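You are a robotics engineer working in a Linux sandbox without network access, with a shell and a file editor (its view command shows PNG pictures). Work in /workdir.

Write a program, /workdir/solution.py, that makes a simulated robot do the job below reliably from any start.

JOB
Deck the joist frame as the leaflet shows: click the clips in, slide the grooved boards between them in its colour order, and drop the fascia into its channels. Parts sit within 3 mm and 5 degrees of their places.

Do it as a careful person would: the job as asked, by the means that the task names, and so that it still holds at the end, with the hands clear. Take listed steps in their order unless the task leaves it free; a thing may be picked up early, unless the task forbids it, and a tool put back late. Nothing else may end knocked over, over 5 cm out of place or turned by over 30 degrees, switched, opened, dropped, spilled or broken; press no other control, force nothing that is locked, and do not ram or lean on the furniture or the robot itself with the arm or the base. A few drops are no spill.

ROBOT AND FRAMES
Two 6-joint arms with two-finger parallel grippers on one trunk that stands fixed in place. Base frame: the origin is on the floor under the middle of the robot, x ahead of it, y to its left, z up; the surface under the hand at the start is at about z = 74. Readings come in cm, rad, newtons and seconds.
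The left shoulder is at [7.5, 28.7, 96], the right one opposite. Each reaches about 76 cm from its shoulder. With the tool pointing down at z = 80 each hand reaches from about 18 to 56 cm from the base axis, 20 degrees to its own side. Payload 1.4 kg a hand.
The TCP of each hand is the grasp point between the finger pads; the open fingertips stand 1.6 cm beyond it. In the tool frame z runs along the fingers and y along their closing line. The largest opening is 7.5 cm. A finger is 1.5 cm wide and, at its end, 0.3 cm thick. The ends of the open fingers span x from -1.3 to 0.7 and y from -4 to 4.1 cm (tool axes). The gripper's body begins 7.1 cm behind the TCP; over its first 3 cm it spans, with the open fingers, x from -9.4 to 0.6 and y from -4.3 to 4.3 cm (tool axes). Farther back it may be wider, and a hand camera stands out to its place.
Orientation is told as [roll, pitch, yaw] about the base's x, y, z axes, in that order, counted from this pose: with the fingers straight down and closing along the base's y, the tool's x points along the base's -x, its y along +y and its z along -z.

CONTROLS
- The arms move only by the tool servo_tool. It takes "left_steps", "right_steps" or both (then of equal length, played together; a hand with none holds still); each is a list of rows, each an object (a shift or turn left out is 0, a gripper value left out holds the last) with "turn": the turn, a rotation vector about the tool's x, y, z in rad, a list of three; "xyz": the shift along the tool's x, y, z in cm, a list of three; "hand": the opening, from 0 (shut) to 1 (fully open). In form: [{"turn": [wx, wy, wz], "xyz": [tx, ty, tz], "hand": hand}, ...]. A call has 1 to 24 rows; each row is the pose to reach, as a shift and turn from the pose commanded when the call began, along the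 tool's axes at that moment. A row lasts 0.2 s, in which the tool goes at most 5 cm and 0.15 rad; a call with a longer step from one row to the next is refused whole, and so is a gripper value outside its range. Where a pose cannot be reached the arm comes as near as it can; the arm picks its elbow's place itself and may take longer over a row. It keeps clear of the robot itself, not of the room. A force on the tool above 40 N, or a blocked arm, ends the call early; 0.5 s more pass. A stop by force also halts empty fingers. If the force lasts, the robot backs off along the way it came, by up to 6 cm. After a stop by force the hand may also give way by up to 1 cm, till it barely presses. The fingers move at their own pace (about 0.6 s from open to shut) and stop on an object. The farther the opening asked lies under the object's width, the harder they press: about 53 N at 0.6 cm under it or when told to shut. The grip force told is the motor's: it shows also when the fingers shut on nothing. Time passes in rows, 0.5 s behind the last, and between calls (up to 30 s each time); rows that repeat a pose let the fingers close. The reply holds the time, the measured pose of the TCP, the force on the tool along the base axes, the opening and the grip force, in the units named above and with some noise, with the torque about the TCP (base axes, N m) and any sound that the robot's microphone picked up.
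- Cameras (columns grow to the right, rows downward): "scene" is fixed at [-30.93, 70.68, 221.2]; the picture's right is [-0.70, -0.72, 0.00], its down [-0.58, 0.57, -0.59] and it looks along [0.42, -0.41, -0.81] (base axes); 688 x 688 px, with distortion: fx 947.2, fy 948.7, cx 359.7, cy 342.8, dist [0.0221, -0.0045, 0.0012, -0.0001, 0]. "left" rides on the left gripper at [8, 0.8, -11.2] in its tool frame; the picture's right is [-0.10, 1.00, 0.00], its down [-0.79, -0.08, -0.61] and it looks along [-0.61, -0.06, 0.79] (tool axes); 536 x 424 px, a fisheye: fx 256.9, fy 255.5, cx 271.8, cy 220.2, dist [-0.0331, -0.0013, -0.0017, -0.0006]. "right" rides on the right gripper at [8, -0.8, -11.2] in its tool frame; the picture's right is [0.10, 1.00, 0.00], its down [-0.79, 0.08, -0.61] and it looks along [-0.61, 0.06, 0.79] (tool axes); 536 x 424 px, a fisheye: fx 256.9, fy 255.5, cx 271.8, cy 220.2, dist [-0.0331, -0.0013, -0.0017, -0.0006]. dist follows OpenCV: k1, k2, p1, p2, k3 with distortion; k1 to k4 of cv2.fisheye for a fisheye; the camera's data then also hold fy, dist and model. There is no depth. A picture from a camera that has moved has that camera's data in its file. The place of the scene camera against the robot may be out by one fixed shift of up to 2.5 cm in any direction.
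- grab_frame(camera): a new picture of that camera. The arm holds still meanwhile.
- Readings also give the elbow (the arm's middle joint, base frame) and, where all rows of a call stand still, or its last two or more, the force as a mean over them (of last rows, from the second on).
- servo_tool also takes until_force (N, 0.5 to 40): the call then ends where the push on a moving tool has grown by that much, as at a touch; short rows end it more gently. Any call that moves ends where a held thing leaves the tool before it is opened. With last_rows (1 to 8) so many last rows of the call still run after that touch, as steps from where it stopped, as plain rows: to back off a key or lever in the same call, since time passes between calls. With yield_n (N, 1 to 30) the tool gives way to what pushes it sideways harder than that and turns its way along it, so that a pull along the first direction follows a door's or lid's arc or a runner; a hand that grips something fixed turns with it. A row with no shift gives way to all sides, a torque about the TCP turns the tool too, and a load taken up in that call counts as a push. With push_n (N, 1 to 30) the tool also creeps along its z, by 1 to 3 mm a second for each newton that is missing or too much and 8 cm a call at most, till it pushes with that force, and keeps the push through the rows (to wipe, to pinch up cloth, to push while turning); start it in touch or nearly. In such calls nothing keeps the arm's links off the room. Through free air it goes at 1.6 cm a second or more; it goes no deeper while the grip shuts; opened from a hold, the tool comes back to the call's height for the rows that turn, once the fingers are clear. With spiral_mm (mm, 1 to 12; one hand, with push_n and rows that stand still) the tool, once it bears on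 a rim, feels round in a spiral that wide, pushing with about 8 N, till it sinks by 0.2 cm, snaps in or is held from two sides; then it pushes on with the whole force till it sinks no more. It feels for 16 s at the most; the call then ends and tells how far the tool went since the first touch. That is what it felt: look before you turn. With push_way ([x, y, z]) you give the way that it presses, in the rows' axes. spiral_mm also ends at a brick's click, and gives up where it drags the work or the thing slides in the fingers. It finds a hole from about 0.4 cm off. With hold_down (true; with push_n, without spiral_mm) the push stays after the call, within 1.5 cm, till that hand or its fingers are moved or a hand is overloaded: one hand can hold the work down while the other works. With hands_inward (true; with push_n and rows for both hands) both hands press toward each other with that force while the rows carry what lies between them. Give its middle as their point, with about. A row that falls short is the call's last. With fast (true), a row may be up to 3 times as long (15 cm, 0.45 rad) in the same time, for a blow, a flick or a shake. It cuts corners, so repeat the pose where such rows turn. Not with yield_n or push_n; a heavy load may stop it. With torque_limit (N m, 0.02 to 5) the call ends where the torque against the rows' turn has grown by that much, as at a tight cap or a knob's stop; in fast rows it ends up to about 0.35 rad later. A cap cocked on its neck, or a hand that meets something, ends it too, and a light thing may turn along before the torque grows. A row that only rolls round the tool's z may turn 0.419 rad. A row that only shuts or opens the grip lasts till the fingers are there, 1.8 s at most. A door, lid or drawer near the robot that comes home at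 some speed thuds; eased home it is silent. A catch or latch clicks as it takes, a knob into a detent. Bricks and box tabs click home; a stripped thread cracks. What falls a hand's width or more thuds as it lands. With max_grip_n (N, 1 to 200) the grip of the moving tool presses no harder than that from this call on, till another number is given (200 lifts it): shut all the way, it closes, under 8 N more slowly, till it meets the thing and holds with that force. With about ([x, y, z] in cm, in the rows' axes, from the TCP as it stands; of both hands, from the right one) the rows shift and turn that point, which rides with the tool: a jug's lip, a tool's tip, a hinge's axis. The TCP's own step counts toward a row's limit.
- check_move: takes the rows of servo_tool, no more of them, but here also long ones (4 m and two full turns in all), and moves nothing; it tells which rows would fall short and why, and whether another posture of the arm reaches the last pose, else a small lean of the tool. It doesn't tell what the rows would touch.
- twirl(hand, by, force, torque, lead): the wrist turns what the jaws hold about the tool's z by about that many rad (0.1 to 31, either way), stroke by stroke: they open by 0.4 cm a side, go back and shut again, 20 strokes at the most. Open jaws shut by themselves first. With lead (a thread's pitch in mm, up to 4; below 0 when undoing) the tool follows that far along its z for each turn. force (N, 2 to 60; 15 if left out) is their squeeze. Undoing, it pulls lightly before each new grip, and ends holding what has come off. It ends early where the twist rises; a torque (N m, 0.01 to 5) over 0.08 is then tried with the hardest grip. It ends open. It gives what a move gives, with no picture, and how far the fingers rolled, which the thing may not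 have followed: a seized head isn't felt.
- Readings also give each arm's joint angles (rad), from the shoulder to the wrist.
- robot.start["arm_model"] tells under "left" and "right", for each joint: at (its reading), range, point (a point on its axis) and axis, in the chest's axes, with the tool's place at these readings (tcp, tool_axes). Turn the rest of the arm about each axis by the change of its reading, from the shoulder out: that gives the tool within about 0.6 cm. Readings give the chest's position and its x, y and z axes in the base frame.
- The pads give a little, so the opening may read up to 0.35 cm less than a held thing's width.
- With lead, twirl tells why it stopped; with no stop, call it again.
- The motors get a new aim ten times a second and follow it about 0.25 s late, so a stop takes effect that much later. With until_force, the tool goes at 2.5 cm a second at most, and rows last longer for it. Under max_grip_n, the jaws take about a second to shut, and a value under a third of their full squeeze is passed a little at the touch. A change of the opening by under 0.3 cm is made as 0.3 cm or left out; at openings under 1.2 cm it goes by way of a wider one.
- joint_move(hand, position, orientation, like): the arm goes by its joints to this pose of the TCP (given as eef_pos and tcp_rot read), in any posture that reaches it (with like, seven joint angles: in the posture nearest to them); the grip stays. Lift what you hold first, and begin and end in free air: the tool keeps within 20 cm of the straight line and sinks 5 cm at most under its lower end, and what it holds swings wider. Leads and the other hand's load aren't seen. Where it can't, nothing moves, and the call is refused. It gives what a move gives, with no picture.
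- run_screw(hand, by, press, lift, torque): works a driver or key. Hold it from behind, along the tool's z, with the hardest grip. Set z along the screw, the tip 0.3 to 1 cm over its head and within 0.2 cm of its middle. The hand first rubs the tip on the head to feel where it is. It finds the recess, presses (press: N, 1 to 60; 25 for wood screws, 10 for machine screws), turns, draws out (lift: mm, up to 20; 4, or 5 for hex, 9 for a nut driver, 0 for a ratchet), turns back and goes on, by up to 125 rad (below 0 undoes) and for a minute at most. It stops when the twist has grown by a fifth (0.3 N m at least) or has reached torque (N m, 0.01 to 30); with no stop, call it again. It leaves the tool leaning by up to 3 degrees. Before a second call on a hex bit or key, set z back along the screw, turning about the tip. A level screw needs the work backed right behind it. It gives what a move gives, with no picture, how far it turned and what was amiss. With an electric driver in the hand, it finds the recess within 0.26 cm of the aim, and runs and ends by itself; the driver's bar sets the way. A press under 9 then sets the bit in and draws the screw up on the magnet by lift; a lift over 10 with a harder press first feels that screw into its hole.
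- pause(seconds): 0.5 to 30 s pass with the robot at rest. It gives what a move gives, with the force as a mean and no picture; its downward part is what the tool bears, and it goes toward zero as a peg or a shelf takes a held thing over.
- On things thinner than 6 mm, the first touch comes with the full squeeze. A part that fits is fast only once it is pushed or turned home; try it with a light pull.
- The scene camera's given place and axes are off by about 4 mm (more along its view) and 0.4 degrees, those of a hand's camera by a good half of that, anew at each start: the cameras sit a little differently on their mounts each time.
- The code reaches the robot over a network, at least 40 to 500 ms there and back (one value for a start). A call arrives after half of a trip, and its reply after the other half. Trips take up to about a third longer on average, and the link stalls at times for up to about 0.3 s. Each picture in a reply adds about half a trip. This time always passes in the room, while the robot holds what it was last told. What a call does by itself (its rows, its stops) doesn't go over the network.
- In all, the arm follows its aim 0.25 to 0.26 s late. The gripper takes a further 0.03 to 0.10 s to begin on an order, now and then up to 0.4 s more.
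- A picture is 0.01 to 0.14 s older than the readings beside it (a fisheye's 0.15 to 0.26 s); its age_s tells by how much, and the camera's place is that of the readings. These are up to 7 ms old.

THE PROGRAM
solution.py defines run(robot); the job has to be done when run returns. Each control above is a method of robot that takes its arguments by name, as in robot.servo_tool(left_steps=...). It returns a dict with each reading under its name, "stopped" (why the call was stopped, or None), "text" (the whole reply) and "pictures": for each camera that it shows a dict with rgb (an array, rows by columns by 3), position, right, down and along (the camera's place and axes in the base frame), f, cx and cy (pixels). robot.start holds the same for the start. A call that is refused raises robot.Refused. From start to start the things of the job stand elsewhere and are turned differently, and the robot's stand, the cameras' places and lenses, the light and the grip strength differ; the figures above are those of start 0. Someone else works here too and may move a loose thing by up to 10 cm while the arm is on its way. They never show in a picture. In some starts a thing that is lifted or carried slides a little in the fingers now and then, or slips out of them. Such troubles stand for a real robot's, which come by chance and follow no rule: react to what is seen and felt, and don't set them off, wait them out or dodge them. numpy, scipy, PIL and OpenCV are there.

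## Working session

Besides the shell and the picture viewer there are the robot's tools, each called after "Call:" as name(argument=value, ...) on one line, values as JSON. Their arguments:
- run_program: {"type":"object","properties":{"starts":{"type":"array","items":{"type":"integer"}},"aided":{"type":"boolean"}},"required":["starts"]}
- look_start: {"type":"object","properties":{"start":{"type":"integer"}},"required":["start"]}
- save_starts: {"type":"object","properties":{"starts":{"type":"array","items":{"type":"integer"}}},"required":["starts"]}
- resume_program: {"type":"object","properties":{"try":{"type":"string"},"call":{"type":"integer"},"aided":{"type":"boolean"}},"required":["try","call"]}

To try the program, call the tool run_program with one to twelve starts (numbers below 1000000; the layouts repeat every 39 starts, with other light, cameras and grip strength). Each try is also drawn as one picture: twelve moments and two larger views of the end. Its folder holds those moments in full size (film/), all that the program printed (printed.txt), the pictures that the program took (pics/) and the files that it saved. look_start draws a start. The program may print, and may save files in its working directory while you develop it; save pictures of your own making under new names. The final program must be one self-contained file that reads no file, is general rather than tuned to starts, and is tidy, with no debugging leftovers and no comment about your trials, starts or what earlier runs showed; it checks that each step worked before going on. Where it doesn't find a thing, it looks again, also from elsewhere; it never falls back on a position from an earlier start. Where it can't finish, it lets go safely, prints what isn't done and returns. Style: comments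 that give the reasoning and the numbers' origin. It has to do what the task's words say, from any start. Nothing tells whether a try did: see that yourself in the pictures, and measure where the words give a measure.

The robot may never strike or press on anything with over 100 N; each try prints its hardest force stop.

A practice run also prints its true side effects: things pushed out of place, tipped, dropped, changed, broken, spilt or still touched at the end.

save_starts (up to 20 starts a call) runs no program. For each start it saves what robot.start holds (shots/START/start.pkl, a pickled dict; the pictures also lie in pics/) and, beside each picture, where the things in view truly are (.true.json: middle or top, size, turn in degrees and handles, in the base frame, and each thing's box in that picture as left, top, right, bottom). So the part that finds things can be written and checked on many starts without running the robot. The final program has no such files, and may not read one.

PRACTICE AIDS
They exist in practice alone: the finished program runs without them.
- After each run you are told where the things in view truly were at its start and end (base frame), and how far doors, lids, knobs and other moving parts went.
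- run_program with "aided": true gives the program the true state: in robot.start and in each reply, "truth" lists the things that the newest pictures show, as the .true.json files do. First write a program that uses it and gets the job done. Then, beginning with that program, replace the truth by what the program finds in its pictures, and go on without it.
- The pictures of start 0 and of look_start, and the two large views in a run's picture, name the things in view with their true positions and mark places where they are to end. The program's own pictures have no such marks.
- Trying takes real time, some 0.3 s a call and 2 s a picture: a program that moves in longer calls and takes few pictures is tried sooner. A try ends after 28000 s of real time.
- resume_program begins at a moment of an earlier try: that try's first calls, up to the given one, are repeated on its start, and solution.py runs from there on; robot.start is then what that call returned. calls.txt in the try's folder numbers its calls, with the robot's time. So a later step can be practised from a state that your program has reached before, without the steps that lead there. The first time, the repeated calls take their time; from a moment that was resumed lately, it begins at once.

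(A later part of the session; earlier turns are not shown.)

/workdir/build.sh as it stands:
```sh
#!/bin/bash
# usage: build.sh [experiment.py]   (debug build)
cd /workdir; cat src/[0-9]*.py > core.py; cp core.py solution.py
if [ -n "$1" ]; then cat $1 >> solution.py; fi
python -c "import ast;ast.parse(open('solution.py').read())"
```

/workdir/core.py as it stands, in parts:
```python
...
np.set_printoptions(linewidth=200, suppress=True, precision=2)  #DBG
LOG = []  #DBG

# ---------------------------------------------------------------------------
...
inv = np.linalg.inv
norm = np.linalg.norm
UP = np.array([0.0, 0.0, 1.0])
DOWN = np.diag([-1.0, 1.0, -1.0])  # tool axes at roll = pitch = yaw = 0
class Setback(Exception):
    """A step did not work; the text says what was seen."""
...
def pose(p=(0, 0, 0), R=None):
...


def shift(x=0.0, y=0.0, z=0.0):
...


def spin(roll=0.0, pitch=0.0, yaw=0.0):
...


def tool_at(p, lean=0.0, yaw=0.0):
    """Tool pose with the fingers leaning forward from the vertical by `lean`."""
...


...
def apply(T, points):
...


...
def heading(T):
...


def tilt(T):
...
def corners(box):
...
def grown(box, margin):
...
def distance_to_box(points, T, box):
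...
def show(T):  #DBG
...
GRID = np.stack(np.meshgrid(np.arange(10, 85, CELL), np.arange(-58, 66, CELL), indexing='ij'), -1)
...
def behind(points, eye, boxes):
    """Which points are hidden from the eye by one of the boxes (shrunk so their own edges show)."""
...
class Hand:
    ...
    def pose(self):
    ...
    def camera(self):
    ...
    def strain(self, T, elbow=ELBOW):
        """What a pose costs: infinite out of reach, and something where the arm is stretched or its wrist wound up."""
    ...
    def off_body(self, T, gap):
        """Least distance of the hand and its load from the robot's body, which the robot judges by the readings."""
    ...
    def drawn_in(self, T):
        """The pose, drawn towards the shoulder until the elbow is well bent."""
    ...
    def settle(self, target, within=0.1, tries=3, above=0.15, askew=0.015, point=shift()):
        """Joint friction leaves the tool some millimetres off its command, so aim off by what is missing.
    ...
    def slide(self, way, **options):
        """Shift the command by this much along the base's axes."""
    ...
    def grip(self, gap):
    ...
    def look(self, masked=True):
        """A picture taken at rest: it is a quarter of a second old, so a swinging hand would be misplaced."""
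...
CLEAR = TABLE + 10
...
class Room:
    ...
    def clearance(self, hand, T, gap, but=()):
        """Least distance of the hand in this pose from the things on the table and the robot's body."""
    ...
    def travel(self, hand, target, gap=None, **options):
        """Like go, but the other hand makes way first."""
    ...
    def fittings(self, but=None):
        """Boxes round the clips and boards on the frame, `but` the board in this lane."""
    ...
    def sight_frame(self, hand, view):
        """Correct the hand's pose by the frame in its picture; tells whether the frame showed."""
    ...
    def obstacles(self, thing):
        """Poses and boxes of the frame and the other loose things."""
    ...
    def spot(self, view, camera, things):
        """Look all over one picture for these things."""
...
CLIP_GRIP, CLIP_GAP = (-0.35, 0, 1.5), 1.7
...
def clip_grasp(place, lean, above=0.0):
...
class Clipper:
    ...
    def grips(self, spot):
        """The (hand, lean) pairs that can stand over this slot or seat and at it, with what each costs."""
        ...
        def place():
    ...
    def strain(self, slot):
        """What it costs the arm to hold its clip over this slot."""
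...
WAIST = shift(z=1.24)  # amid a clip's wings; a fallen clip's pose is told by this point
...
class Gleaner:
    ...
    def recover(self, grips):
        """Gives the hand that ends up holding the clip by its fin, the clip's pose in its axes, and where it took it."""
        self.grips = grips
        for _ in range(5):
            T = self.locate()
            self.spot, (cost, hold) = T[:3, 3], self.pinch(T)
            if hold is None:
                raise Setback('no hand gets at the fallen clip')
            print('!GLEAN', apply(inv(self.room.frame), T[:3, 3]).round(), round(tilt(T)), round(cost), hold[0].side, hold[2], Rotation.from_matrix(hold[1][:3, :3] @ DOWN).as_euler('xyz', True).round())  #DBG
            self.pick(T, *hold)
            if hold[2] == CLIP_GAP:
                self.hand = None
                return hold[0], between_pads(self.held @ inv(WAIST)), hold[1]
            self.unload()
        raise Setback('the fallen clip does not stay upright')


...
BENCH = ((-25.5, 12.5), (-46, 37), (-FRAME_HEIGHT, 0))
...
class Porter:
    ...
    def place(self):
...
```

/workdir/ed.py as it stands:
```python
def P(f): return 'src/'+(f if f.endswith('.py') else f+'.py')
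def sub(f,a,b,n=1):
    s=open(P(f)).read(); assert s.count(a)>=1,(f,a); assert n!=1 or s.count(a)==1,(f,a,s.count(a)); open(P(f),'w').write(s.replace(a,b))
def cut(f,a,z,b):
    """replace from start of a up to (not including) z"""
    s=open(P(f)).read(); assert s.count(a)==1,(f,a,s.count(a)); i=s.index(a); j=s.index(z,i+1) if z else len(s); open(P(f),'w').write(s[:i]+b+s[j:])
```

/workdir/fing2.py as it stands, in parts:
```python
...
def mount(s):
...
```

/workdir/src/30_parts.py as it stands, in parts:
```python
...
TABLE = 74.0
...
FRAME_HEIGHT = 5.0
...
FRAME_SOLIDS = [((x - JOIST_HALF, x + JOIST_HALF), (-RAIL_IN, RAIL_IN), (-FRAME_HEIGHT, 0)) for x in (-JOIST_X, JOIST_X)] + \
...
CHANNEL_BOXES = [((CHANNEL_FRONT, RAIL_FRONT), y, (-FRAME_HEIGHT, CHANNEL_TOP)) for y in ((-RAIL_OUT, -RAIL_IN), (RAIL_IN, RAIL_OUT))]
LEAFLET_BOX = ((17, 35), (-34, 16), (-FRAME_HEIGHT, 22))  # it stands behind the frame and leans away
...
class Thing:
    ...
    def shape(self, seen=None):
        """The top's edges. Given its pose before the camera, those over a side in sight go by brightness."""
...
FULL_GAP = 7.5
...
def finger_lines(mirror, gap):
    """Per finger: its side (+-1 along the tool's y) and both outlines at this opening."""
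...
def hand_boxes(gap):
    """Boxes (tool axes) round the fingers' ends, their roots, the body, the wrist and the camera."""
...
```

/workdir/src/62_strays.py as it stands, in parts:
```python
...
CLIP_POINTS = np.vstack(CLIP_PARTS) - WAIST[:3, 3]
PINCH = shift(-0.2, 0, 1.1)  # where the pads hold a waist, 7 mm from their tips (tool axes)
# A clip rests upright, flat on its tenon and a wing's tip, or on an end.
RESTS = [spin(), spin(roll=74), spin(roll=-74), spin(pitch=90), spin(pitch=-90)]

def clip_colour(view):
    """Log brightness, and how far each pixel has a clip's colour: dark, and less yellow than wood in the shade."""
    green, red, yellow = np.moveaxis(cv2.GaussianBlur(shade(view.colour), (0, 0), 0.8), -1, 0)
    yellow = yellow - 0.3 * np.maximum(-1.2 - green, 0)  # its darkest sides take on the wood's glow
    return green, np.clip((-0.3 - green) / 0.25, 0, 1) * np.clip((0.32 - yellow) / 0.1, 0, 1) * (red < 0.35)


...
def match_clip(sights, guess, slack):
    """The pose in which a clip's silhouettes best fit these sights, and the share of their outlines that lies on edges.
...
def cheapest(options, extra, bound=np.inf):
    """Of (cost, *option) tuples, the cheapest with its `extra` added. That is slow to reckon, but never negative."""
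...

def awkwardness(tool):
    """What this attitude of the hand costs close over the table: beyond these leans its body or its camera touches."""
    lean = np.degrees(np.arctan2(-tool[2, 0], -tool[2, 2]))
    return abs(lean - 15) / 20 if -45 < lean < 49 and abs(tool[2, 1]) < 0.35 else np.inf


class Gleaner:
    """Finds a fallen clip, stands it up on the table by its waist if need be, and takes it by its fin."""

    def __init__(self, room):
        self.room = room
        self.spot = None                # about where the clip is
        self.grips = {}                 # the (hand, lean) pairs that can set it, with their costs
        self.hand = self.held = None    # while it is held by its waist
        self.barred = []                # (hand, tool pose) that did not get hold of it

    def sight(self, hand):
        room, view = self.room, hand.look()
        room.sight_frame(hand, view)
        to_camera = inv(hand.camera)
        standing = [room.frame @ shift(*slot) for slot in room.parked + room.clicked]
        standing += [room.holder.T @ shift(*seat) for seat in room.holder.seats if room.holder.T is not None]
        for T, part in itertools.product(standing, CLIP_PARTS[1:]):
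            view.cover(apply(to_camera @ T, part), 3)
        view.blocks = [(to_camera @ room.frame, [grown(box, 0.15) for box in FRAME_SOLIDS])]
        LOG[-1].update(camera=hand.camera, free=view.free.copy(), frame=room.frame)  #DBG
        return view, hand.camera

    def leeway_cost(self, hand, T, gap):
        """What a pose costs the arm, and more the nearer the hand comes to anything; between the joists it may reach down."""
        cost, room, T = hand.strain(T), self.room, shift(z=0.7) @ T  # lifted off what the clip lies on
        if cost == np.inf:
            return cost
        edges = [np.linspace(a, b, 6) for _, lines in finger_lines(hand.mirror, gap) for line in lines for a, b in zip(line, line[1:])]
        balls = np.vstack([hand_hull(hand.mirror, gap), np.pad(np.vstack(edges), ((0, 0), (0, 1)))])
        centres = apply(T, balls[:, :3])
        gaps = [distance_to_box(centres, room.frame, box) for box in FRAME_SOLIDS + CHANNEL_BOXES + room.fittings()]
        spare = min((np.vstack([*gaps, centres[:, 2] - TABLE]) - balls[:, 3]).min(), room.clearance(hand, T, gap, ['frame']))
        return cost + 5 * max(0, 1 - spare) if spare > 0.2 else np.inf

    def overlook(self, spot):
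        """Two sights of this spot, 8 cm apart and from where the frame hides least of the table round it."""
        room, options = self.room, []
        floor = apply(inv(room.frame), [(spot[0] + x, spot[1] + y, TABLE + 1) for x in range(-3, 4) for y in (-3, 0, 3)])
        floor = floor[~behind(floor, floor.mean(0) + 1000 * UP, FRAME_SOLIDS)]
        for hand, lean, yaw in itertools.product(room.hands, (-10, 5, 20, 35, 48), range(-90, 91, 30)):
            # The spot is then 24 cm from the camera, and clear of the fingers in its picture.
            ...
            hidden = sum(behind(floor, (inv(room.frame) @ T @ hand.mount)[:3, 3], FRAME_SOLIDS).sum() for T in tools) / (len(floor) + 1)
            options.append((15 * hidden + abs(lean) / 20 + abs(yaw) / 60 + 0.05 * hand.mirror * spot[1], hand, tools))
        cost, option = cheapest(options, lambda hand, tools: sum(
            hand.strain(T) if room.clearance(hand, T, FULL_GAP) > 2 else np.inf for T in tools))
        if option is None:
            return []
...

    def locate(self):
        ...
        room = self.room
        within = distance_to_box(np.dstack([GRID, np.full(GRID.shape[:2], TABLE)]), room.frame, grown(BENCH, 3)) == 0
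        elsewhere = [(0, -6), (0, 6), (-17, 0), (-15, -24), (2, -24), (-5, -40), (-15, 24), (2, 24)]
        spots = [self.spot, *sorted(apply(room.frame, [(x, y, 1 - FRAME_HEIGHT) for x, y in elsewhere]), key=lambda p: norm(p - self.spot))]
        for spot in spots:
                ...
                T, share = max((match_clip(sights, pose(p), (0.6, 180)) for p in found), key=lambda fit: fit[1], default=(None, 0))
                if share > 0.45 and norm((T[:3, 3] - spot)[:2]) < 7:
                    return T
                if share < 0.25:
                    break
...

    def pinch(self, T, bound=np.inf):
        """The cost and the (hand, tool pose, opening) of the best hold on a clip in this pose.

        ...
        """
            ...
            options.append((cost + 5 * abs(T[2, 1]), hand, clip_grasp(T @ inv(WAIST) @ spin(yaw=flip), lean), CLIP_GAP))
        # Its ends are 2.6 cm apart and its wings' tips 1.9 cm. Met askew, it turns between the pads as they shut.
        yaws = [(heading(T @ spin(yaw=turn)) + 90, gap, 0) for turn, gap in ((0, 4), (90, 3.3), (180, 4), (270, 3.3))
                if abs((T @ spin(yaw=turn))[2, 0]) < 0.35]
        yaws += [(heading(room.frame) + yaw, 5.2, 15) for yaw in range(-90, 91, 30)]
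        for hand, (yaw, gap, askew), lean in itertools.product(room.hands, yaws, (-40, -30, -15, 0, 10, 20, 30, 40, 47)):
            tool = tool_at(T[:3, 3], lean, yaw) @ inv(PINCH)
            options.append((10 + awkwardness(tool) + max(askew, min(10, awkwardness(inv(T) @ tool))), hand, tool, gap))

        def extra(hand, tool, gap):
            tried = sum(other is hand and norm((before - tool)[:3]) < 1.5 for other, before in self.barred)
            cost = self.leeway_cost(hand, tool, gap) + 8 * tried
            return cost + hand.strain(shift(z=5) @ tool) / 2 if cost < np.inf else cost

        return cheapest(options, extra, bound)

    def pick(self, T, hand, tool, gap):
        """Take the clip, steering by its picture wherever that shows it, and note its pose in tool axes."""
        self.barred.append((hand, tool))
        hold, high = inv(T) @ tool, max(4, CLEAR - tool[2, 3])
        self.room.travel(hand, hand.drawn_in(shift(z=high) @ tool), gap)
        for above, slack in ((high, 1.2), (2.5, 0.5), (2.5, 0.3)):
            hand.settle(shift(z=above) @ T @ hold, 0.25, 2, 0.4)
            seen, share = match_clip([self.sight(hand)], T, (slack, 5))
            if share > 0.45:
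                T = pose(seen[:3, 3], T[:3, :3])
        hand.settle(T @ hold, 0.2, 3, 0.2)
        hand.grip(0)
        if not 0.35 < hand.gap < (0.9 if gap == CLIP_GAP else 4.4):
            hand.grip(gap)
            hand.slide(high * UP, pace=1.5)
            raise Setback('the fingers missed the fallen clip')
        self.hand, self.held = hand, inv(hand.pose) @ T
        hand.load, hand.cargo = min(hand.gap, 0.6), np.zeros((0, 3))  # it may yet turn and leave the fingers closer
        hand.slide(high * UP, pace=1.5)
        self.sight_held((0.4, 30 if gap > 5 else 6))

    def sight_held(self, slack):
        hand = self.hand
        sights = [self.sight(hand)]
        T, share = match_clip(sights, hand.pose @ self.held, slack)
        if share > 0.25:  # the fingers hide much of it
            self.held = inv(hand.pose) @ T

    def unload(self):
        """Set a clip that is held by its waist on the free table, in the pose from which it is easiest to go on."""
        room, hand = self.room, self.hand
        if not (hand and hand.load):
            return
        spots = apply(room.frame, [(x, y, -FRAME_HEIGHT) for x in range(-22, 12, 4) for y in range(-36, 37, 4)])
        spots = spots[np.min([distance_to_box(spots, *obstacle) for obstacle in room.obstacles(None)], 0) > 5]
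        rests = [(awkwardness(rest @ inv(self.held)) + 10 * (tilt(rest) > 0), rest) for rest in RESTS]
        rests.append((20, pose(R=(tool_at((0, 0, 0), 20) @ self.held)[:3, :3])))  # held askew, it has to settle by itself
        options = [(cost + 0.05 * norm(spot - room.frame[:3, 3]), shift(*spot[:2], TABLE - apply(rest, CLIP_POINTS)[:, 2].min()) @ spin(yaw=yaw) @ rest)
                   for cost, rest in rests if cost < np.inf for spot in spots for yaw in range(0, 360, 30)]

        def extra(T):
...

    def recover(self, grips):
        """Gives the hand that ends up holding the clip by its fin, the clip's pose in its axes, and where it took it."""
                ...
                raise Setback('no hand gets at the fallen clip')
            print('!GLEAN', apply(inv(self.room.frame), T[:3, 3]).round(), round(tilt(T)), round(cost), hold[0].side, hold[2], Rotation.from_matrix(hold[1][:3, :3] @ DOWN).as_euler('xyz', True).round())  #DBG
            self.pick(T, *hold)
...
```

```bash
cd /workdir && python - <<'E'
from ed import *
F='62_strays'
cut(F,"# A clip rests upright","\n\ndef clip_colour",'''# A clip rests upright, flat on its tenon and a wing's tip, or on an end. Tipped lengthwise, it rights itself from 23 degrees.
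RESTS = [spin(), spin(roll=74), spin(roll=-74), spin(pitch=90), spin(pitch=-90)]
UPRIGHTS = [spin(), spin(pitch=12), spin(pitch=-12)]
''')
cut(F,"def awkwardness","class Gleaner",'''def awkwardness(tool):
    """What this attitude of the hand costs close over the table: beyond these leans its body or its camera touches."""
    lean = np.degrees(np.arctan2(-tool[2, 0], -tool[2, 2]))
    return ((lean - 10) / 30) ** 2 + 10 * abs(tool[2, 1]) if -42 < lean < 49 and abs(tool[2, 1]) < 0.35 else np.inf


@functools.lru_cache
def hand_surface(mirror, gap):
    """Points (tool axes) along the fingers' edges, and every 2 cm or less through the body, the wrist and the camera."""
    points = [np.linspace(a, b, 6) for _, lines in finger_lines(mirror, gap) for line in lines for a, b in zip(line, line[1:])]
    return np.vstack(points + [corners([np.linspace(a, b, 2 + int((b - a) / 2)) for a, b in box]) for box in hand_boxes(gap)[2:]])


''')
sub(F,"for box in FRAME_SOLIDS])]\n","for box in FRAME_SOLIDS + CHANNEL_BOXES])]\n")
cut(F,"    def leeway_cost","    def overlook",'''    def leeway_cost(self, hand, T, gap):
        """What it costs the arm to come down to this pose, and more the nearer the hand is to anything."""
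        room, cost = self.room, hand.strain(T)
        if cost == np.inf or hand.off_body(T, gap) < 1:
            return np.inf
        points = apply(shift(z=0.7) @ T, hand_surface(hand.mirror, round(gap, 1)))  # lifted off what the clip lies on
        boxes = [(room.frame, box) for box in FRAME_SOLIDS + CHANNEL_BOXES + room.fittings() + [LEAFLET_BOX]]
        boxes += [(thing.T, box) for thing in room.loose if thing.T is not None for box in [thing.box] + thing.solids]
        gaps = np.min([points[:, 2] - TABLE] + [distance_to_box(points, *box) for box in boxes], 0)
        spare = (gaps - 0.08 * norm(points - T[:3, 3], axis=1)).min()  # the wrist may be 5 degrees off
        return cost + hand.strain(shift(z=5) @ T) / 2 + 5 * max(0, 0.6 - spare) if spare > -0.1 else np.inf

''')
cut(F,"        floor = apply(inv(room.frame), [(spot[0]","            options.append((15",'''        floor = apply(inv(room.frame), (*spot[:2], TABLE + 1)) + corners([(-2, 0, 2), (-1, 1), [0]])
        for hand, lean, yaw in itertools.product(room.hands, (-10, 5, 20, 35, 48), range(-90, 91, 30)):
            # The spot is then 24 cm from the camera, and clear of the fingers in its picture.
            tools = [shift(y=aside) @ tool_at(spot, lean, yaw) @ inv(pose(hand.mount[:3, 3] + (-4, 0, 24))) for aside in (-4, 4)]
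            hidden = np.mean([behind(floor, (inv(room.frame) @ T @ hand.mount)[:3, 3], FRAME_SOLIDS) for T in tools])
''')
sub(F,"(15 * hidden +","(30 * hidden +")
sub(F,"""        cost, option = cheapest(options, lambda hand, tools: sum(
            hand.strain(T) if room.clearance(hand, T, FULL_GAP) > 2 else np.inf for T in tools))
""","""        cost, option = cheapest(options, lambda hand, tools: sum(self.leeway_cost(hand, T - 2 * (shift(z=1) - shift()), FULL_GAP) for T in tools) / 2)
""".replace("T - 2 * (shift(z=1) - shift())","shift(z=-2) @ T"))
sub(F,"""        within = distance_to_box(np.dstack([GRID, np.full(GRID.shape[:2], TABLE)]), room.frame, grown(BENCH, 3)) == 0
""","""        table = np.dstack([GRID, np.full(GRID.shape[:2], TABLE)])
        within = distance_to_box(table, room.frame, grown(BENCH, 3)) == 0
        for box in CHANNEL_BOXES:  # they are dark inside
            within &= distance_to_box(table, room.frame, box) > 0.5
""")
sub(F,"""                if share > 0.45 and norm((T[:3, 3] - spot)[:2]) < 7:
                    return T
""","""                if share > 0.5 and norm((T[:3, 3] - spot)[:2]) < 7:
                    return self.at_rest(T)
""")
sub(F,"    def pinch(self",'''    def at_rest(self, T):
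        """Pictures leave its tilt and height uncertain, so a clip that nearly rests on what is under it is taken to do so."""
        room, rest = self.room, max(RESTS, key=lambda rest: rest[2, :3] @ T[2, :3])
        boxes = [(room.frame, box) for box in FRAME_SOLIDS] + [(thing.T, thing.box) for thing in room.loose if thing.T is not None]
        floor = max([TABLE] + [place[2, 3] + top for place, (x, y, (_, top)) in boxes if distance_to_box(T[:3, 3], place, (x, y, (top, 9))) == 0])
        resting = shift(*T[:2, 3], floor - apply(rest, CLIP_POINTS)[:, 2].min()) @ spin(yaw=heading(T @ inv(rest))) @ rest
        return resting if rest[2, :3] @ T[2, :3] > 0.9 and abs((resting - T)[2, 3]) < 0.8 else T

    def pinch(self''')
cut(F,"        # Its ends are 2.6 cm apart","        return cheapest(options, extra, bound)",'''        # Its ends are 2.6 cm apart and its wings' tips 1.9 cm. Met askew, it turns between the pads as they shut.
        yaws = [(heading(T @ spin(yaw=turn)) + 90, gap) for turn, gap in ((0, 4), (90, 3.3), (180, 4), (270, 3.3))
                if abs((T @ spin(yaw=turn))[2, 0]) < 0.35]
        yaws += [(heading(room.frame) + yaw, ASKEW_GAP) for yaw in range(-90, 91, 30)]
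        for hand, (yaw, gap), lean in itertools.product(room.hands, yaws, (-33, -28, -15, 0, 10, 20, 30, 38, 45)):
            tool = tool_at(T[:3, 3], lean, yaw) @ inv(PINCH)
            later = 15 if gap == ASKEW_GAP else min(10, *(awkwardness(upright @ inv(T) @ tool) for upright in UPRIGHTS))
            options.append((10 + awkwardness(tool) + later, hand, tool, gap))

        def extra(hand, tool, gap):
            return self.leeway_cost(hand, tool, gap) + 8 * sum(other is hand and norm((T - tool)[:3]) < 1.5 for other, T in self.barred)

''')
cut(F,"    def pick(self","    def recover",'''    def pick(self, T, hand, tool, gap):
        """Take the clip, steering by its picture wherever that shows it."""
        self.barred.append((hand, tool))
        held, high = inv(tool) @ T, max(4, CLEAR + 1 - tool[2, 3])
        self.room.travel(hand, hand.drawn_in(shift(z=high) @ tool), gap, height=CLEAR + 4)
        for above, slack in ((high, 1.2), (2.5, 0.5), (1.8, 0.3)):
            hand.settle(shift(z=above) @ T @ inv(held), 0.25, 2, 0.4)
            seen, share = match_clip([self.sight(hand)], T, (slack, 4))
            if share > 0.7:  # one picture tells the direction well, but not the distance
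                eye, ray = hand.camera[:3, 3], (seen - hand.camera)[:3, 3]
                T = pose(eye + ray * (T[2, 3] - eye[2]) / ray[2], T[:3, :3])
        hand.settle(T @ inv(held), 0.2, 2, 0.25)
        hand.grip(0)
        if not 0.35 < hand.gap < (0.9 if gap == CLIP_GAP else 4.4):
            hand.grip(max(gap, hand.gap + 1))
            hand.slide(high * UP, pace=1.5)
            raise Setback('the fingers missed the fallen clip')
        self.hand, self.held, self.askew = hand, pose((inv(hand.pose) @ T)[:3, 3] * (1, 0, 1), held[:3, :3]), gap == ASKEW_GAP
        hand.load, hand.cargo = min(hand.gap, 0.6), np.zeros((0, 3))  # it may yet turn and leave the fingers closer
        hand.slide(high * UP, pace=1.5)

    def unload(self):
        """Set a clip that is held by its waist on the free table, in the pose from which it is easiest to go on."""
        room, hand = self.room, self.hand
        if not (hand and hand.load):
            return
        spots = apply(room.frame, corners([range(-22, 12, 4), range(-36, 37, 4), [-FRAME_HEIGHT]]))
        spots = spots[np.min([distance_to_box(spots, *obstacle) for obstacle in room.obstacles(None)], 0) > 5]
        rests = [(awkwardness(rest @ inv(self.held)) + 10 * (tilt(rest) > 45), rest) for rest in UPRIGHTS + RESTS[1:] if not self.askew]
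        rests.append((20, pose(R=(self.barred[-1][1] @ self.held)[:3, :3])))  # as it lay
        options = [(cost + 0.05 * norm(spot - room.frame[:3, 3]), pose(spot - apply(rest, CLIP_POINTS)[:, 2].min() * UP) @ spin(yaw=yaw) @ rest)
                   for cost, rest in rests if cost < np.inf for spot in spots for yaw in range(0, 360, 30)]

        def extra(T):  # its next hold counts with what it costs beyond a good one
            cost = self.leeway_cost(hand, T @ inv(self.held), hand.gap + 1.4)
            return cost + max(0, self.pinch(T, 25)[0] - (1 if tilt(T) < 45 else 13)) if cost < np.inf else cost

        cost, option = cheapest(options, extra)
        if option is None:
            raise Setback('there is no room to set the clip down')
        tool, self.spot = option[0] @ inv(self.held), option[0][:3, 3]
        print('PUT', cost, show(inv(room.frame) @ option[0]), '|', show(tool @ pose(R=DOWN)))  #DBG
        room.travel(hand, shift(z=5) @ tool, height=CLEAR + 4)
        for above in (2, 1):
            room.sight_frame(hand, hand.look())
            hand.settle(shift(z=above) @ tool, 0.5, 2, 0.3, 0.02, self.held)
        hand.slide((((tool - hand.pose) @ self.held)[2, 3] - 0.4) * UP, pace=0.4)
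        hand.grip(hand.gap + 1.4)
        hand.slide(6 * UP, pace=1)
        self.barred = []

''')
sub(F,"# A clip rests upright","ASKEW_GAP = 5.2  # from corner to corner it measures 4.3 cm\n# A clip rests upright")
sub(F,"        self.hand = self.held = None    # while it is held by its waist","        self.hand = self.held = self.askew = None  # while it is held by its waist")
sub(F,"round(cost), hold[0].side, hold[2], Rotation.from_matrix(hold[1][:3, :3] @ DOWN).as_euler('xyz', True).round())","round(cost), hold[0].side, hold[2], Rotation.from_matrix(hold[1][:3, :3] @ DOWN).as_euler('xyz', True).round()[1:], [round(t['tilt']) for t in LOG[-1]['truth'] or [] if 'deck clip' in t['name'] and norm(t['centre'] - T[:3, 3]) < 2])")
sub('00_head',"LOG = []  #DBG","LOG = []  #DBG\nimport warnings; warnings.simplefilter('ignore', UserWarning)  #DBG")
E
./build.sh x18.py; grep -n "as it lay" -B2 -A2 src/62_strays.py | head
```

```text
229-        spots = spots[np.min([distance_to_box(spots, *obstacle) for obstacle in room.obstacles(None)], 0) > 5]
230-        rests = [(awkwardness(rest @ inv(self.held)) + 10 * (tilt(rest) > 45), rest) for rest in UPRIGHTS + RESTS[1:] if not self.askew]
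231:        rests.append((20, pose(R=(self.barred[-1][1] @ self.held)[:3, :3])))  # as it lay
232-        options = [(cost + 0.05 * norm(spot - room.frame[:3, 3]), pose(spot - apply(rest, CLIP_POINTS)[:, 2].min() * UP) @ spin(yaw=yaw) @ rest)
233-                   for cost, rest in rests if cost < np.inf for spot in spots for yaw in range(0, 360, 30)]Traceback (most recent call last):
  File "<stdin>", line 134, in <module>
  File "/workdir/ed.py", line 3, in sub
    s=open(P(f)).read(); assert s.count(a)>=1,(f,a); assert n!=1 or s.count(a)==1,(f,a,s.count(a)); open(P(f),'w').write(s.replace(a,b))
                                ^^^^^^^^^^^^^
AssertionError: ('00_head', 'LOG = []  #DBG')
```

```bash
cd /workdir && python - <<'E'
from ed import *
sub('10_geom',"LOG = []  #DBG","LOG = []  #DBG\nimport warnings; warnings.simplefilter('ignore', UserWarning)  #DBG")
sub('62_strays',"options.append((30 * hidden + abs(lean) / 20 + abs(yaw) / 60 + 0.05 * hand.mirror * spot[1], hand, tools))","options.append((30 * hidden + abs(lean) / 20 + abs(yaw) / 60, hand, tools))")
E
./build.sh x18.py
```

```text
(no output)
```

Call:
run_program(starts=[300,303,309,313], aided=true)

```text
start 300: the program ran to its end; ended at 431 s after 239 calls; force stops 0; side effects: none; picture: runs/057_start300/film.png
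truly, at the start (base frame, cm): grey grooved board middle [58.7, 26.5, 75.2], turned -94.0 degrees; beige grooved board middle [60.8, 36.8, 75.2], turned 91.0 degrees; red grooved board middle [38.5, 34.8, 75.2], turned -37.0 degrees; white fascia board middle [36.8, -16.2, 77.7], turned -95.0 degrees; black deck clip middle [51.6, -15.6, 76.6], turned -110.0 degrees; black deck clip middle [50.3, -19.2, 76.6], turned -110.0 degrees; black deck clip middle [49.1, -22.8, 76.6], turned -110.0 degrees; black deck clip middle [47.8, -26.3, 76.6], turned -110.0 degrees; black deck clip middle [56.3, -17.3, 76.6], turned -110.0 degrees; black deck clip middle [55.1, -20.9, 76.6], turned -110.0 degrees; black deck clip middle [53.8, -24.4, 76.6], turned -110.0 degrees; black deck clip middle [52.5, -28.0, 76.6], turned -110.0 degrees; folded blue t-shirt middle [44.8, -60.2, 77.1], turned -89.0 degrees; folded blue t-shirt middle [45.1, -59.8, 75.0], turned -91.0 degrees; clip holder middle [52.1, -21.8, 75.0], turned -110.0 degrees
truly, at the end (base frame, cm): grey grooved board middle [58.7, 26.5, 75.2], turned -94.0 degrees; beige grooved board middle [60.8, 36.8, 75.2], turned 91.0 degrees; red grooved board middle [38.5, 34.8, 75.2], turned -37.0 degrees; white fascia board middle [36.8, -16.2, 77.7], turned -95.0 degrees; black deck clip middle [48.2, 14.6, 79.6], turned -90.0 degrees; black deck clip middle [48.2, 8.2, 79.6], turned -89.0 degrees; black deck clip middle [48.2, 1.8, 79.6], turned -90.0 degrees; black deck clip middle [47.7, -26.3, 76.6], turned -109.0 degrees; black deck clip middle [56.1, -17.2, 76.6], turned -109.0 degrees; black deck clip middle [54.9, -20.7, 76.6], turned -109.0 degrees; black deck clip middle [53.6, -24.3, 76.6], turned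 -109.0 degrees; black deck clip middle [52.4, -27.9, 76.6], turned -109.0 degrees; clip holder middle [51.9, -21.7, 75.0], turned -109.0 degrees; deck leaflet middle [79.5, -2.5, 87.3], turned -85.0 degrees; folded blue t-shirt middle [44.8, -60.2, 77.1], turned -89.0 degrees; folded blue t-shirt middle [45.1, -59.8, 75.0], turned -91.0 degrees
!DROP [(array([-10., -17.,  -4.]), 90)]
!GLEAN [-10. -17.  -4.] 90 20 right 3.3 [  0. -18.] [90]
!GLEAN [-18.   0.  -4.] 90 13 left 3.3 [-45. -87.] [90]
!GLEAN [-19.  -0.  -3.] 0 0 left 1.7 [-30.  29.] [0]
!-> True 132
!DROP [(array([ 0., -2., -4.]), 74)]
!GLEAN [-0. -2. -4.] 74 30 left 5.2 [-20.  -0.] [74]
!GLEAN [-17.   1.  -4.] 74 13 left 4 [  28. -145.] [74]
!GLEAN [-18.   0.  -3.] 0 0 left 1.7 [-30.  -1.] [0]
!-> True 133
!DROP [(array([ -2., -12.,   2.]), 0)]
!GLEAN [ -2. -12.   3.] 171 20 right 3.3 [-20.  -7.] [0]
!GLEAN [-17.  -1.  -3.] 0 0 left 1.7 [-30.  -6.] [0]
!-> True 88
 72 pics 328s

start 303: the program ran to its end; ended at 513 s after 258 calls; force stops 0; side effects: none; picture: runs/057_start303/film.png
truly, at the start (base frame, cm): grey grooved board middle [46.2, 31.5, 75.2], turned -97.0 degrees; beige grooved board middle [50.8, 41.1, 75.2], turned -93.0 degrees; red grooved board middle [32.9, 37.4, 75.2], turned 0.0 degrees; white fascia board middle [23.6, -16.8, 77.7], turned -82.0 degrees; black deck clip middle [35.2, -13.0, 76.6], turned -74.0 degrees; black deck clip middle [36.2, -16.7, 76.6], turned -74.0 degrees; black deck clip middle [37.3, -20.3, 76.6], turned -74.0 degrees; black deck clip middle [38.4, -23.9, 76.6], turned -74.0 degrees; black deck clip middle [40.0, -11.6, 76.6], turned -74.0 degrees; black deck clip middle [41.0, -15.2, 76.6], turned -74.0 degrees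; black deck clip middle [42.1, -18.9, 76.6], turned -74.0 degrees; black deck clip middle [43.2, -22.5, 76.6], turned -74.0 degrees; clip holder middle [39.2, -17.8, 75.0], turned -74.0 degrees; deck leaflet middle [68.7, 11.2, 87.3], turned -92.0 degrees; folded blue t-shirt middle [34.8, -55.2, 77.1], turned -89.0 degrees
truly, at the end (base frame, cm): grey grooved board middle [46.2, 31.5, 75.2], turned -97.0 degrees; beige grooved board middle [50.8, 41.1, 75.2], turned -93.0 degrees; red grooved board middle [32.5, 37.5, 75.2], turned -1.0 degrees; white fascia board middle [23.6, -16.8, 77.7], turned -82.0 degrees; black deck clip middle [38.2, 19.6, 79.6], turned 91.0 degrees; black deck clip middle [38.2, 13.2, 79.6], turned -90.0 degrees; black deck clip middle [38.2, 6.8, 79.6], turned 90.0 degrees; black deck clip middle [38.3, -24.0, 76.6], turned -74.0 degrees; black deck clip middle [39.9, -11.7, 76.6], turned -74.0 degrees; black deck clip middle [40.9, -15.3, 76.6], turned -74.0 degrees; black deck clip middle [42.0, -18.9, 76.6], turned -74.0 degrees; black deck clip middle [43.1, -22.6, 76.6], turned -74.0 degrees; clip holder middle [39.1, -17.8, 75.0], turned -74.0 degrees; deck leaflet middle [68.7, 11.2, 87.3], turned -92.0 degrees; orange border piece middle [37.2, 58.9, 75.1], turned -1.0 degrees; brown border piece middle [37.2, 65.5, 75.1], turned 1.0 degrees
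!DROP [(array([-12., -19.,  -4.]), 90)]
!GLEAN [-12. -18.  -4.] 90 20 left 3.3 [-10. -34.] [90]
!GLEAN [-18.   0.  -4.] 90 13 left 3.3 [-45. -91.] [90]
!GLEAN [-18.   4.  -3.] 0 0 left 1.7 [-25. -89.] [0]
!-> True 147
! 201.7 ['heard: thud']
!DROP [(array([ 0., -0., -4.]), 90)]
!GLEAN [ 1.  0. -4.] 90 20 left 3.3 [-30.   1.] [90]
!GLEAN [-18.   4.  -4.] 90 13 left 3.3 [ 33. -90.] [90]
!GLEAN [-18.   1.  -3.] 0 0 left 1.7 [-25. -90.] [0]
!-> True 146
!DROP [(array([ -6., -17.,  -4.]), 74)]
!GLEAN [ -6. -16.  -4.] 74 25 left 5.2 [-10. -90.] [74]
!GLEAN [-18.  12.  -4.] 74 14 left 4 [28. 75.] [74]
!GLEAN [  5. -20.  -3.] 0 0 right 1.7 [-25.  88.] [0]
!-> True 143
 79 pics 369s

start 309: the program ran to its end; ended at 318 s after 169 calls; force stops 0; side effects: none; picture: runs/057_start309/film.png
truly, at the start (base frame, cm): grey grooved board middle [45.7, 17.4, 75.2], turned -88.0 degrees; beige grooved board middle [51.2, 27.6, 75.2], turned -109.0 degrees; red grooved board middle [30.0, 21.3, 75.2], turned -10.0 degrees; white fascia board middle [24.9, -25.5, 77.7], turned -61.0 degrees; black deck clip middle [41.2, -28.7, 76.6], turned -105.0 degrees; black deck clip middle [40.2, -32.4, 76.6], turned -105.0 degrees; black deck clip middle [39.2, -36.1, 76.6], turned -105.0 degrees; black deck clip middle [38.3, -39.8, 76.6], turned -105.0 degrees; black deck clip middle [46.1, -30.0, 76.6], turned -105.0 degrees; black deck clip middle [45.1, -33.7, 76.6], turned -105.0 degrees; black deck clip middle [44.1, -37.4, 76.6], turned -105.0 degrees; black deck clip middle [43.1, -41.1, 76.6], turned -105.0 degrees; clip holder middle [42.2, -34.9, 75.0], turned -105.0 degrees; deck leaflet middle [66.1, -10.1, 87.3], turned -88.0 degrees; folded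 blue t-shirt middle [34.7, -70.2, 77.1], turned -89.0 degrees; folded blue t-shirt middle [35.0, -69.8, 75.0], turned -91.0 degrees
truly, at the end (base frame, cm): grey grooved board middle [45.7, 17.4, 75.2], turned -88.0 degrees; beige grooved board middle [51.2, 27.6, 75.2], turned -109.0 degrees; red grooved board middle [30.0, 21.3, 75.2], turned -10.0 degrees; white fascia board middle [24.9, -25.5, 77.7], turned -61.0 degrees; black deck clip middle [38.2, 4.6, 79.6], turned -90.0 degrees; black deck clip middle [38.2, -1.8, 79.6], turned -91.0 degrees; black deck clip middle [38.2, -8.2, 79.6], turned -90.0 degrees; black deck clip middle [38.1, -39.8, 76.6], turned -104.0 degrees; black deck clip middle [45.7, -30.0, 76.6], turned -104.0 degrees; black deck clip middle [44.8, -33.6, 76.6], turned -104.0 degrees; black deck clip middle [43.9, -37.3, 76.6], turned -104.0 degrees; black deck clip middle [42.9, -41.0, 76.6], turned -104.0 degrees; clip holder middle [41.9, -34.9, 75.0], turned -104.0 degrees; deck leaflet middle [66.1, -10.1, 87.3], turned -88.0 degrees; orange border piece middle [37.2, 43.9, 75.1], turned -1.0 degrees; brown border piece middle [37.2, 50.5, 75.1], turned 1.0 degrees
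! 30.5 ['heard: thud']
!DROP [(array([-1.,  5., -3.]), 0)]
!GLEAN [-1.  6. -3.] 0 0 left 1.7 [-25.  -2.] [0]
!-> True 52
!DROP [(array([ -4., -27.,  -2.]), 74)]
!GLEAN [ -3. -26.  -2.] 74 20 right 4 [-10.   5.] [74]
!GLEAN [-18.  -0.  -4.] 74 13 right 4 [28. 92.] [74]
!GLEAN [-18.  -9.  -3.] 0 1 left 1.7 [ -25. -151.] [0]
! rim
!-> True 155
! 279.9 ['heard: thud']
!DROP [(array([ -5., -20.,  -3.]), 0)]
!GLEAN [ -5. -20.  -3.] 0 0 right 1.7 [-25.  -6.] [0]
!-> True 37
 53 pics 234s

start 313: the program ran to its end; ended at 152 s after 63 calls; force stops 0; side effects: none; picture: runs/057_start313/film.png
truly, at the start (base frame, cm): grey grooved board middle [54.5, 26.0, 75.2], turned -96.0 degrees; beige grooved board middle [67.2, 35.1, 75.2], turned -98.0 degrees; red grooved board middle [34.0, 25.9, 75.2], turned -14.0 degrees; white fascia board middle [33.8, -10.9, 77.7], turned -68.0 degrees; black deck clip middle [50.3, -13.5, 76.6], turned -98.0 degrees; black deck clip middle [49.8, -17.2, 76.6], turned -98.0 degrees; black deck clip middle [49.2, -21.0, 76.6], turned -98.0 degrees; black deck clip middle [48.7, -24.8, 76.6], turned -98.0 degrees; black deck clip middle [55.3, -14.2, 76.6], turned -98.0 degrees; black deck clip middle [54.7, -17.9, 76.6], turned -98.0 degrees; black deck clip middle [54.2, -21.7, 76.6], turned -98.0 degrees; black deck clip middle [53.7, -25.5, 76.6], turned -98.0 degrees; folded blue t-shirt middle [44.8, -60.2, 77.1], turned -89.0 degrees; folded blue t-shirt middle [45.1, -59.8, 75.0], turned -91.0 degrees
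truly, at the end (base frame, cm): grey grooved board middle [54.5, 26.0, 75.2], turned -96.0 degrees; beige grooved board middle [67.2, 35.1, 75.2], turned -98.0 degrees; red grooved board middle [34.0, 25.9, 75.2], turned -14.0 degrees; white fascia board middle [33.8, -10.9, 77.7], turned -68.0 degrees; black deck clip middle [51.6, -4.7, 75.8], turned -93.0 degrees; black deck clip middle [48.2, 14.6, 79.6], turned -90.0 degrees; black deck clip middle [49.2, -21.0, 76.6], turned -97.0 degrees; black deck clip middle [48.7, -24.8, 76.6], turned -97.0 degrees; black deck clip middle [55.0, -14.1, 76.6], turned -97.0 degrees; black deck clip middle [54.5, -17.9, 76.6], turned -97.0 degrees; black deck clip middle [54.1, -21.6, 76.6], turned -97.0 degrees; black deck clip middle [53.6, -25.4, 76.6], turned -97.0 degrees; deck leaflet middle [80.1, 5.6, 87.3], turned -95.0 degrees; folded blue t-shirt middle [44.8, -60.2, 77.1], turned -89.0 degrees; clip holder middle [51.8, -19.4, 75.0], turned -97.0 degrees; folded blue t-shirt middle [45.1, -59.8, 75.0], turned -91.0 degrees
! 34.5 ['heard: thud']
!DROP [(array([ -2., -10.,  -3.]), 0)]
! 51.2 43.1 no hand gets at the fallen clip
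! 61.1 69.3 no hand gets at the fallen clip
!-> False 116
 20 pics 108s
```

```bash
cd /workdir && python - <<'E'
from ed import *
F='62_strays'
cut(F,"    def pinch(self","        self.barred.append((hand, tool))",'''    def holds(self, T):
        """(Cost, hand, tool pose, opening, whether askew) of the holds on a clip in this pose.

        By its fin it can go to its slot; each time that it has to be set down before that counts 10.
        The fingers' backs slope by 18 degrees, so rolled by that much they go straight down along a wall.
        """
        leans, rolls = (-33, -28, -15, 0, 10, 20, 30, 38, 45), (0, -18, 18)
        for ((hand, lean), cost), flip, roll in itertools.product(self.grips.items() if tilt(T) < 40 else (), (0, 180), rolls):
            place = T @ spin(roll, 0, flip) @ inv(WAIST)
            yield cost + abs(roll) / 3, hand, clip_grasp(place, lean), CLIP_GAP, False
        # Its ends are 2.6 cm apart and its wings' tips 1.9 cm.
        for hand, (turn, gap), lean in itertools.product(self.room.hands, ((0, 4), (90, 3.3), (180, 4), (270, 3.3)), leans):
            if abs((T @ spin(yaw=turn))[2, 0]) < 0.35:
                tool = tool_at(T[:3, 3], lean, heading(T @ spin(yaw=turn)) + 90) @ inv(PINCH)
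                later = min(10, *(awkwardness(upright @ inv(T) @ tool) for upright in UPRIGHTS))
                yield 10 + awkwardness(tool) + later, hand, tool, gap, False
        # Met askew, it turns between the pads as they shut.
        for yaw, roll, lean in itertools.product(range(-90, 91, 30), rolls, leans[2:-1]):
            tool = pose(T[:3, 3] + abs(roll) / 40 * UP) @ spin(roll, 0, heading(self.room.frame) + yaw) @ tool_at((0, 0, 0), lean) @ inv(PINCH)
            across = apply(inv(tool) @ T, CLIP_POINTS)[:, 1]
            for hand in self.room.hands:
                yield 25 + awkwardness(tool), hand, tool @ shift(y=(across.min() + across.max()) / 2), np.ptp(across) + 1.1, True

    def best_hold(self, T, bound=np.inf):
        def extra(hand, tool, gap, _):
            return self.leeway_cost(hand, tool, gap) + 8 * sum(other is hand and norm((T - tool)[:3]) < 1.5 for other, T in self.barred)

        return cheapest(self.holds(T), extra, bound)

    def pick(self, T, hand, tool, gap, askew):
        """Take the clip, steering by its picture wherever that shows it."""
''')
sub(F,"held[:3, :3]), gap == ASKEW_GAP","held[:3, :3]), askew")
sub(F,"ASKEW_GAP = 5.2  # from corner to corner it measures 4.3 cm\n","")
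sub(F,"self.pinch(T, 25)","self.best_hold(T, 25)")
sub(F,"self.pinch(T)","self.best_hold(T)")
sub(F,"hold[0].side, hold[2], Rot","hold[0].side, round(hold[2], 1), hold[3], Rot")
sub(F,".round()[1:], [round",".round(), [round")
E
./build.sh x18.py
```

```text
(no output)
```

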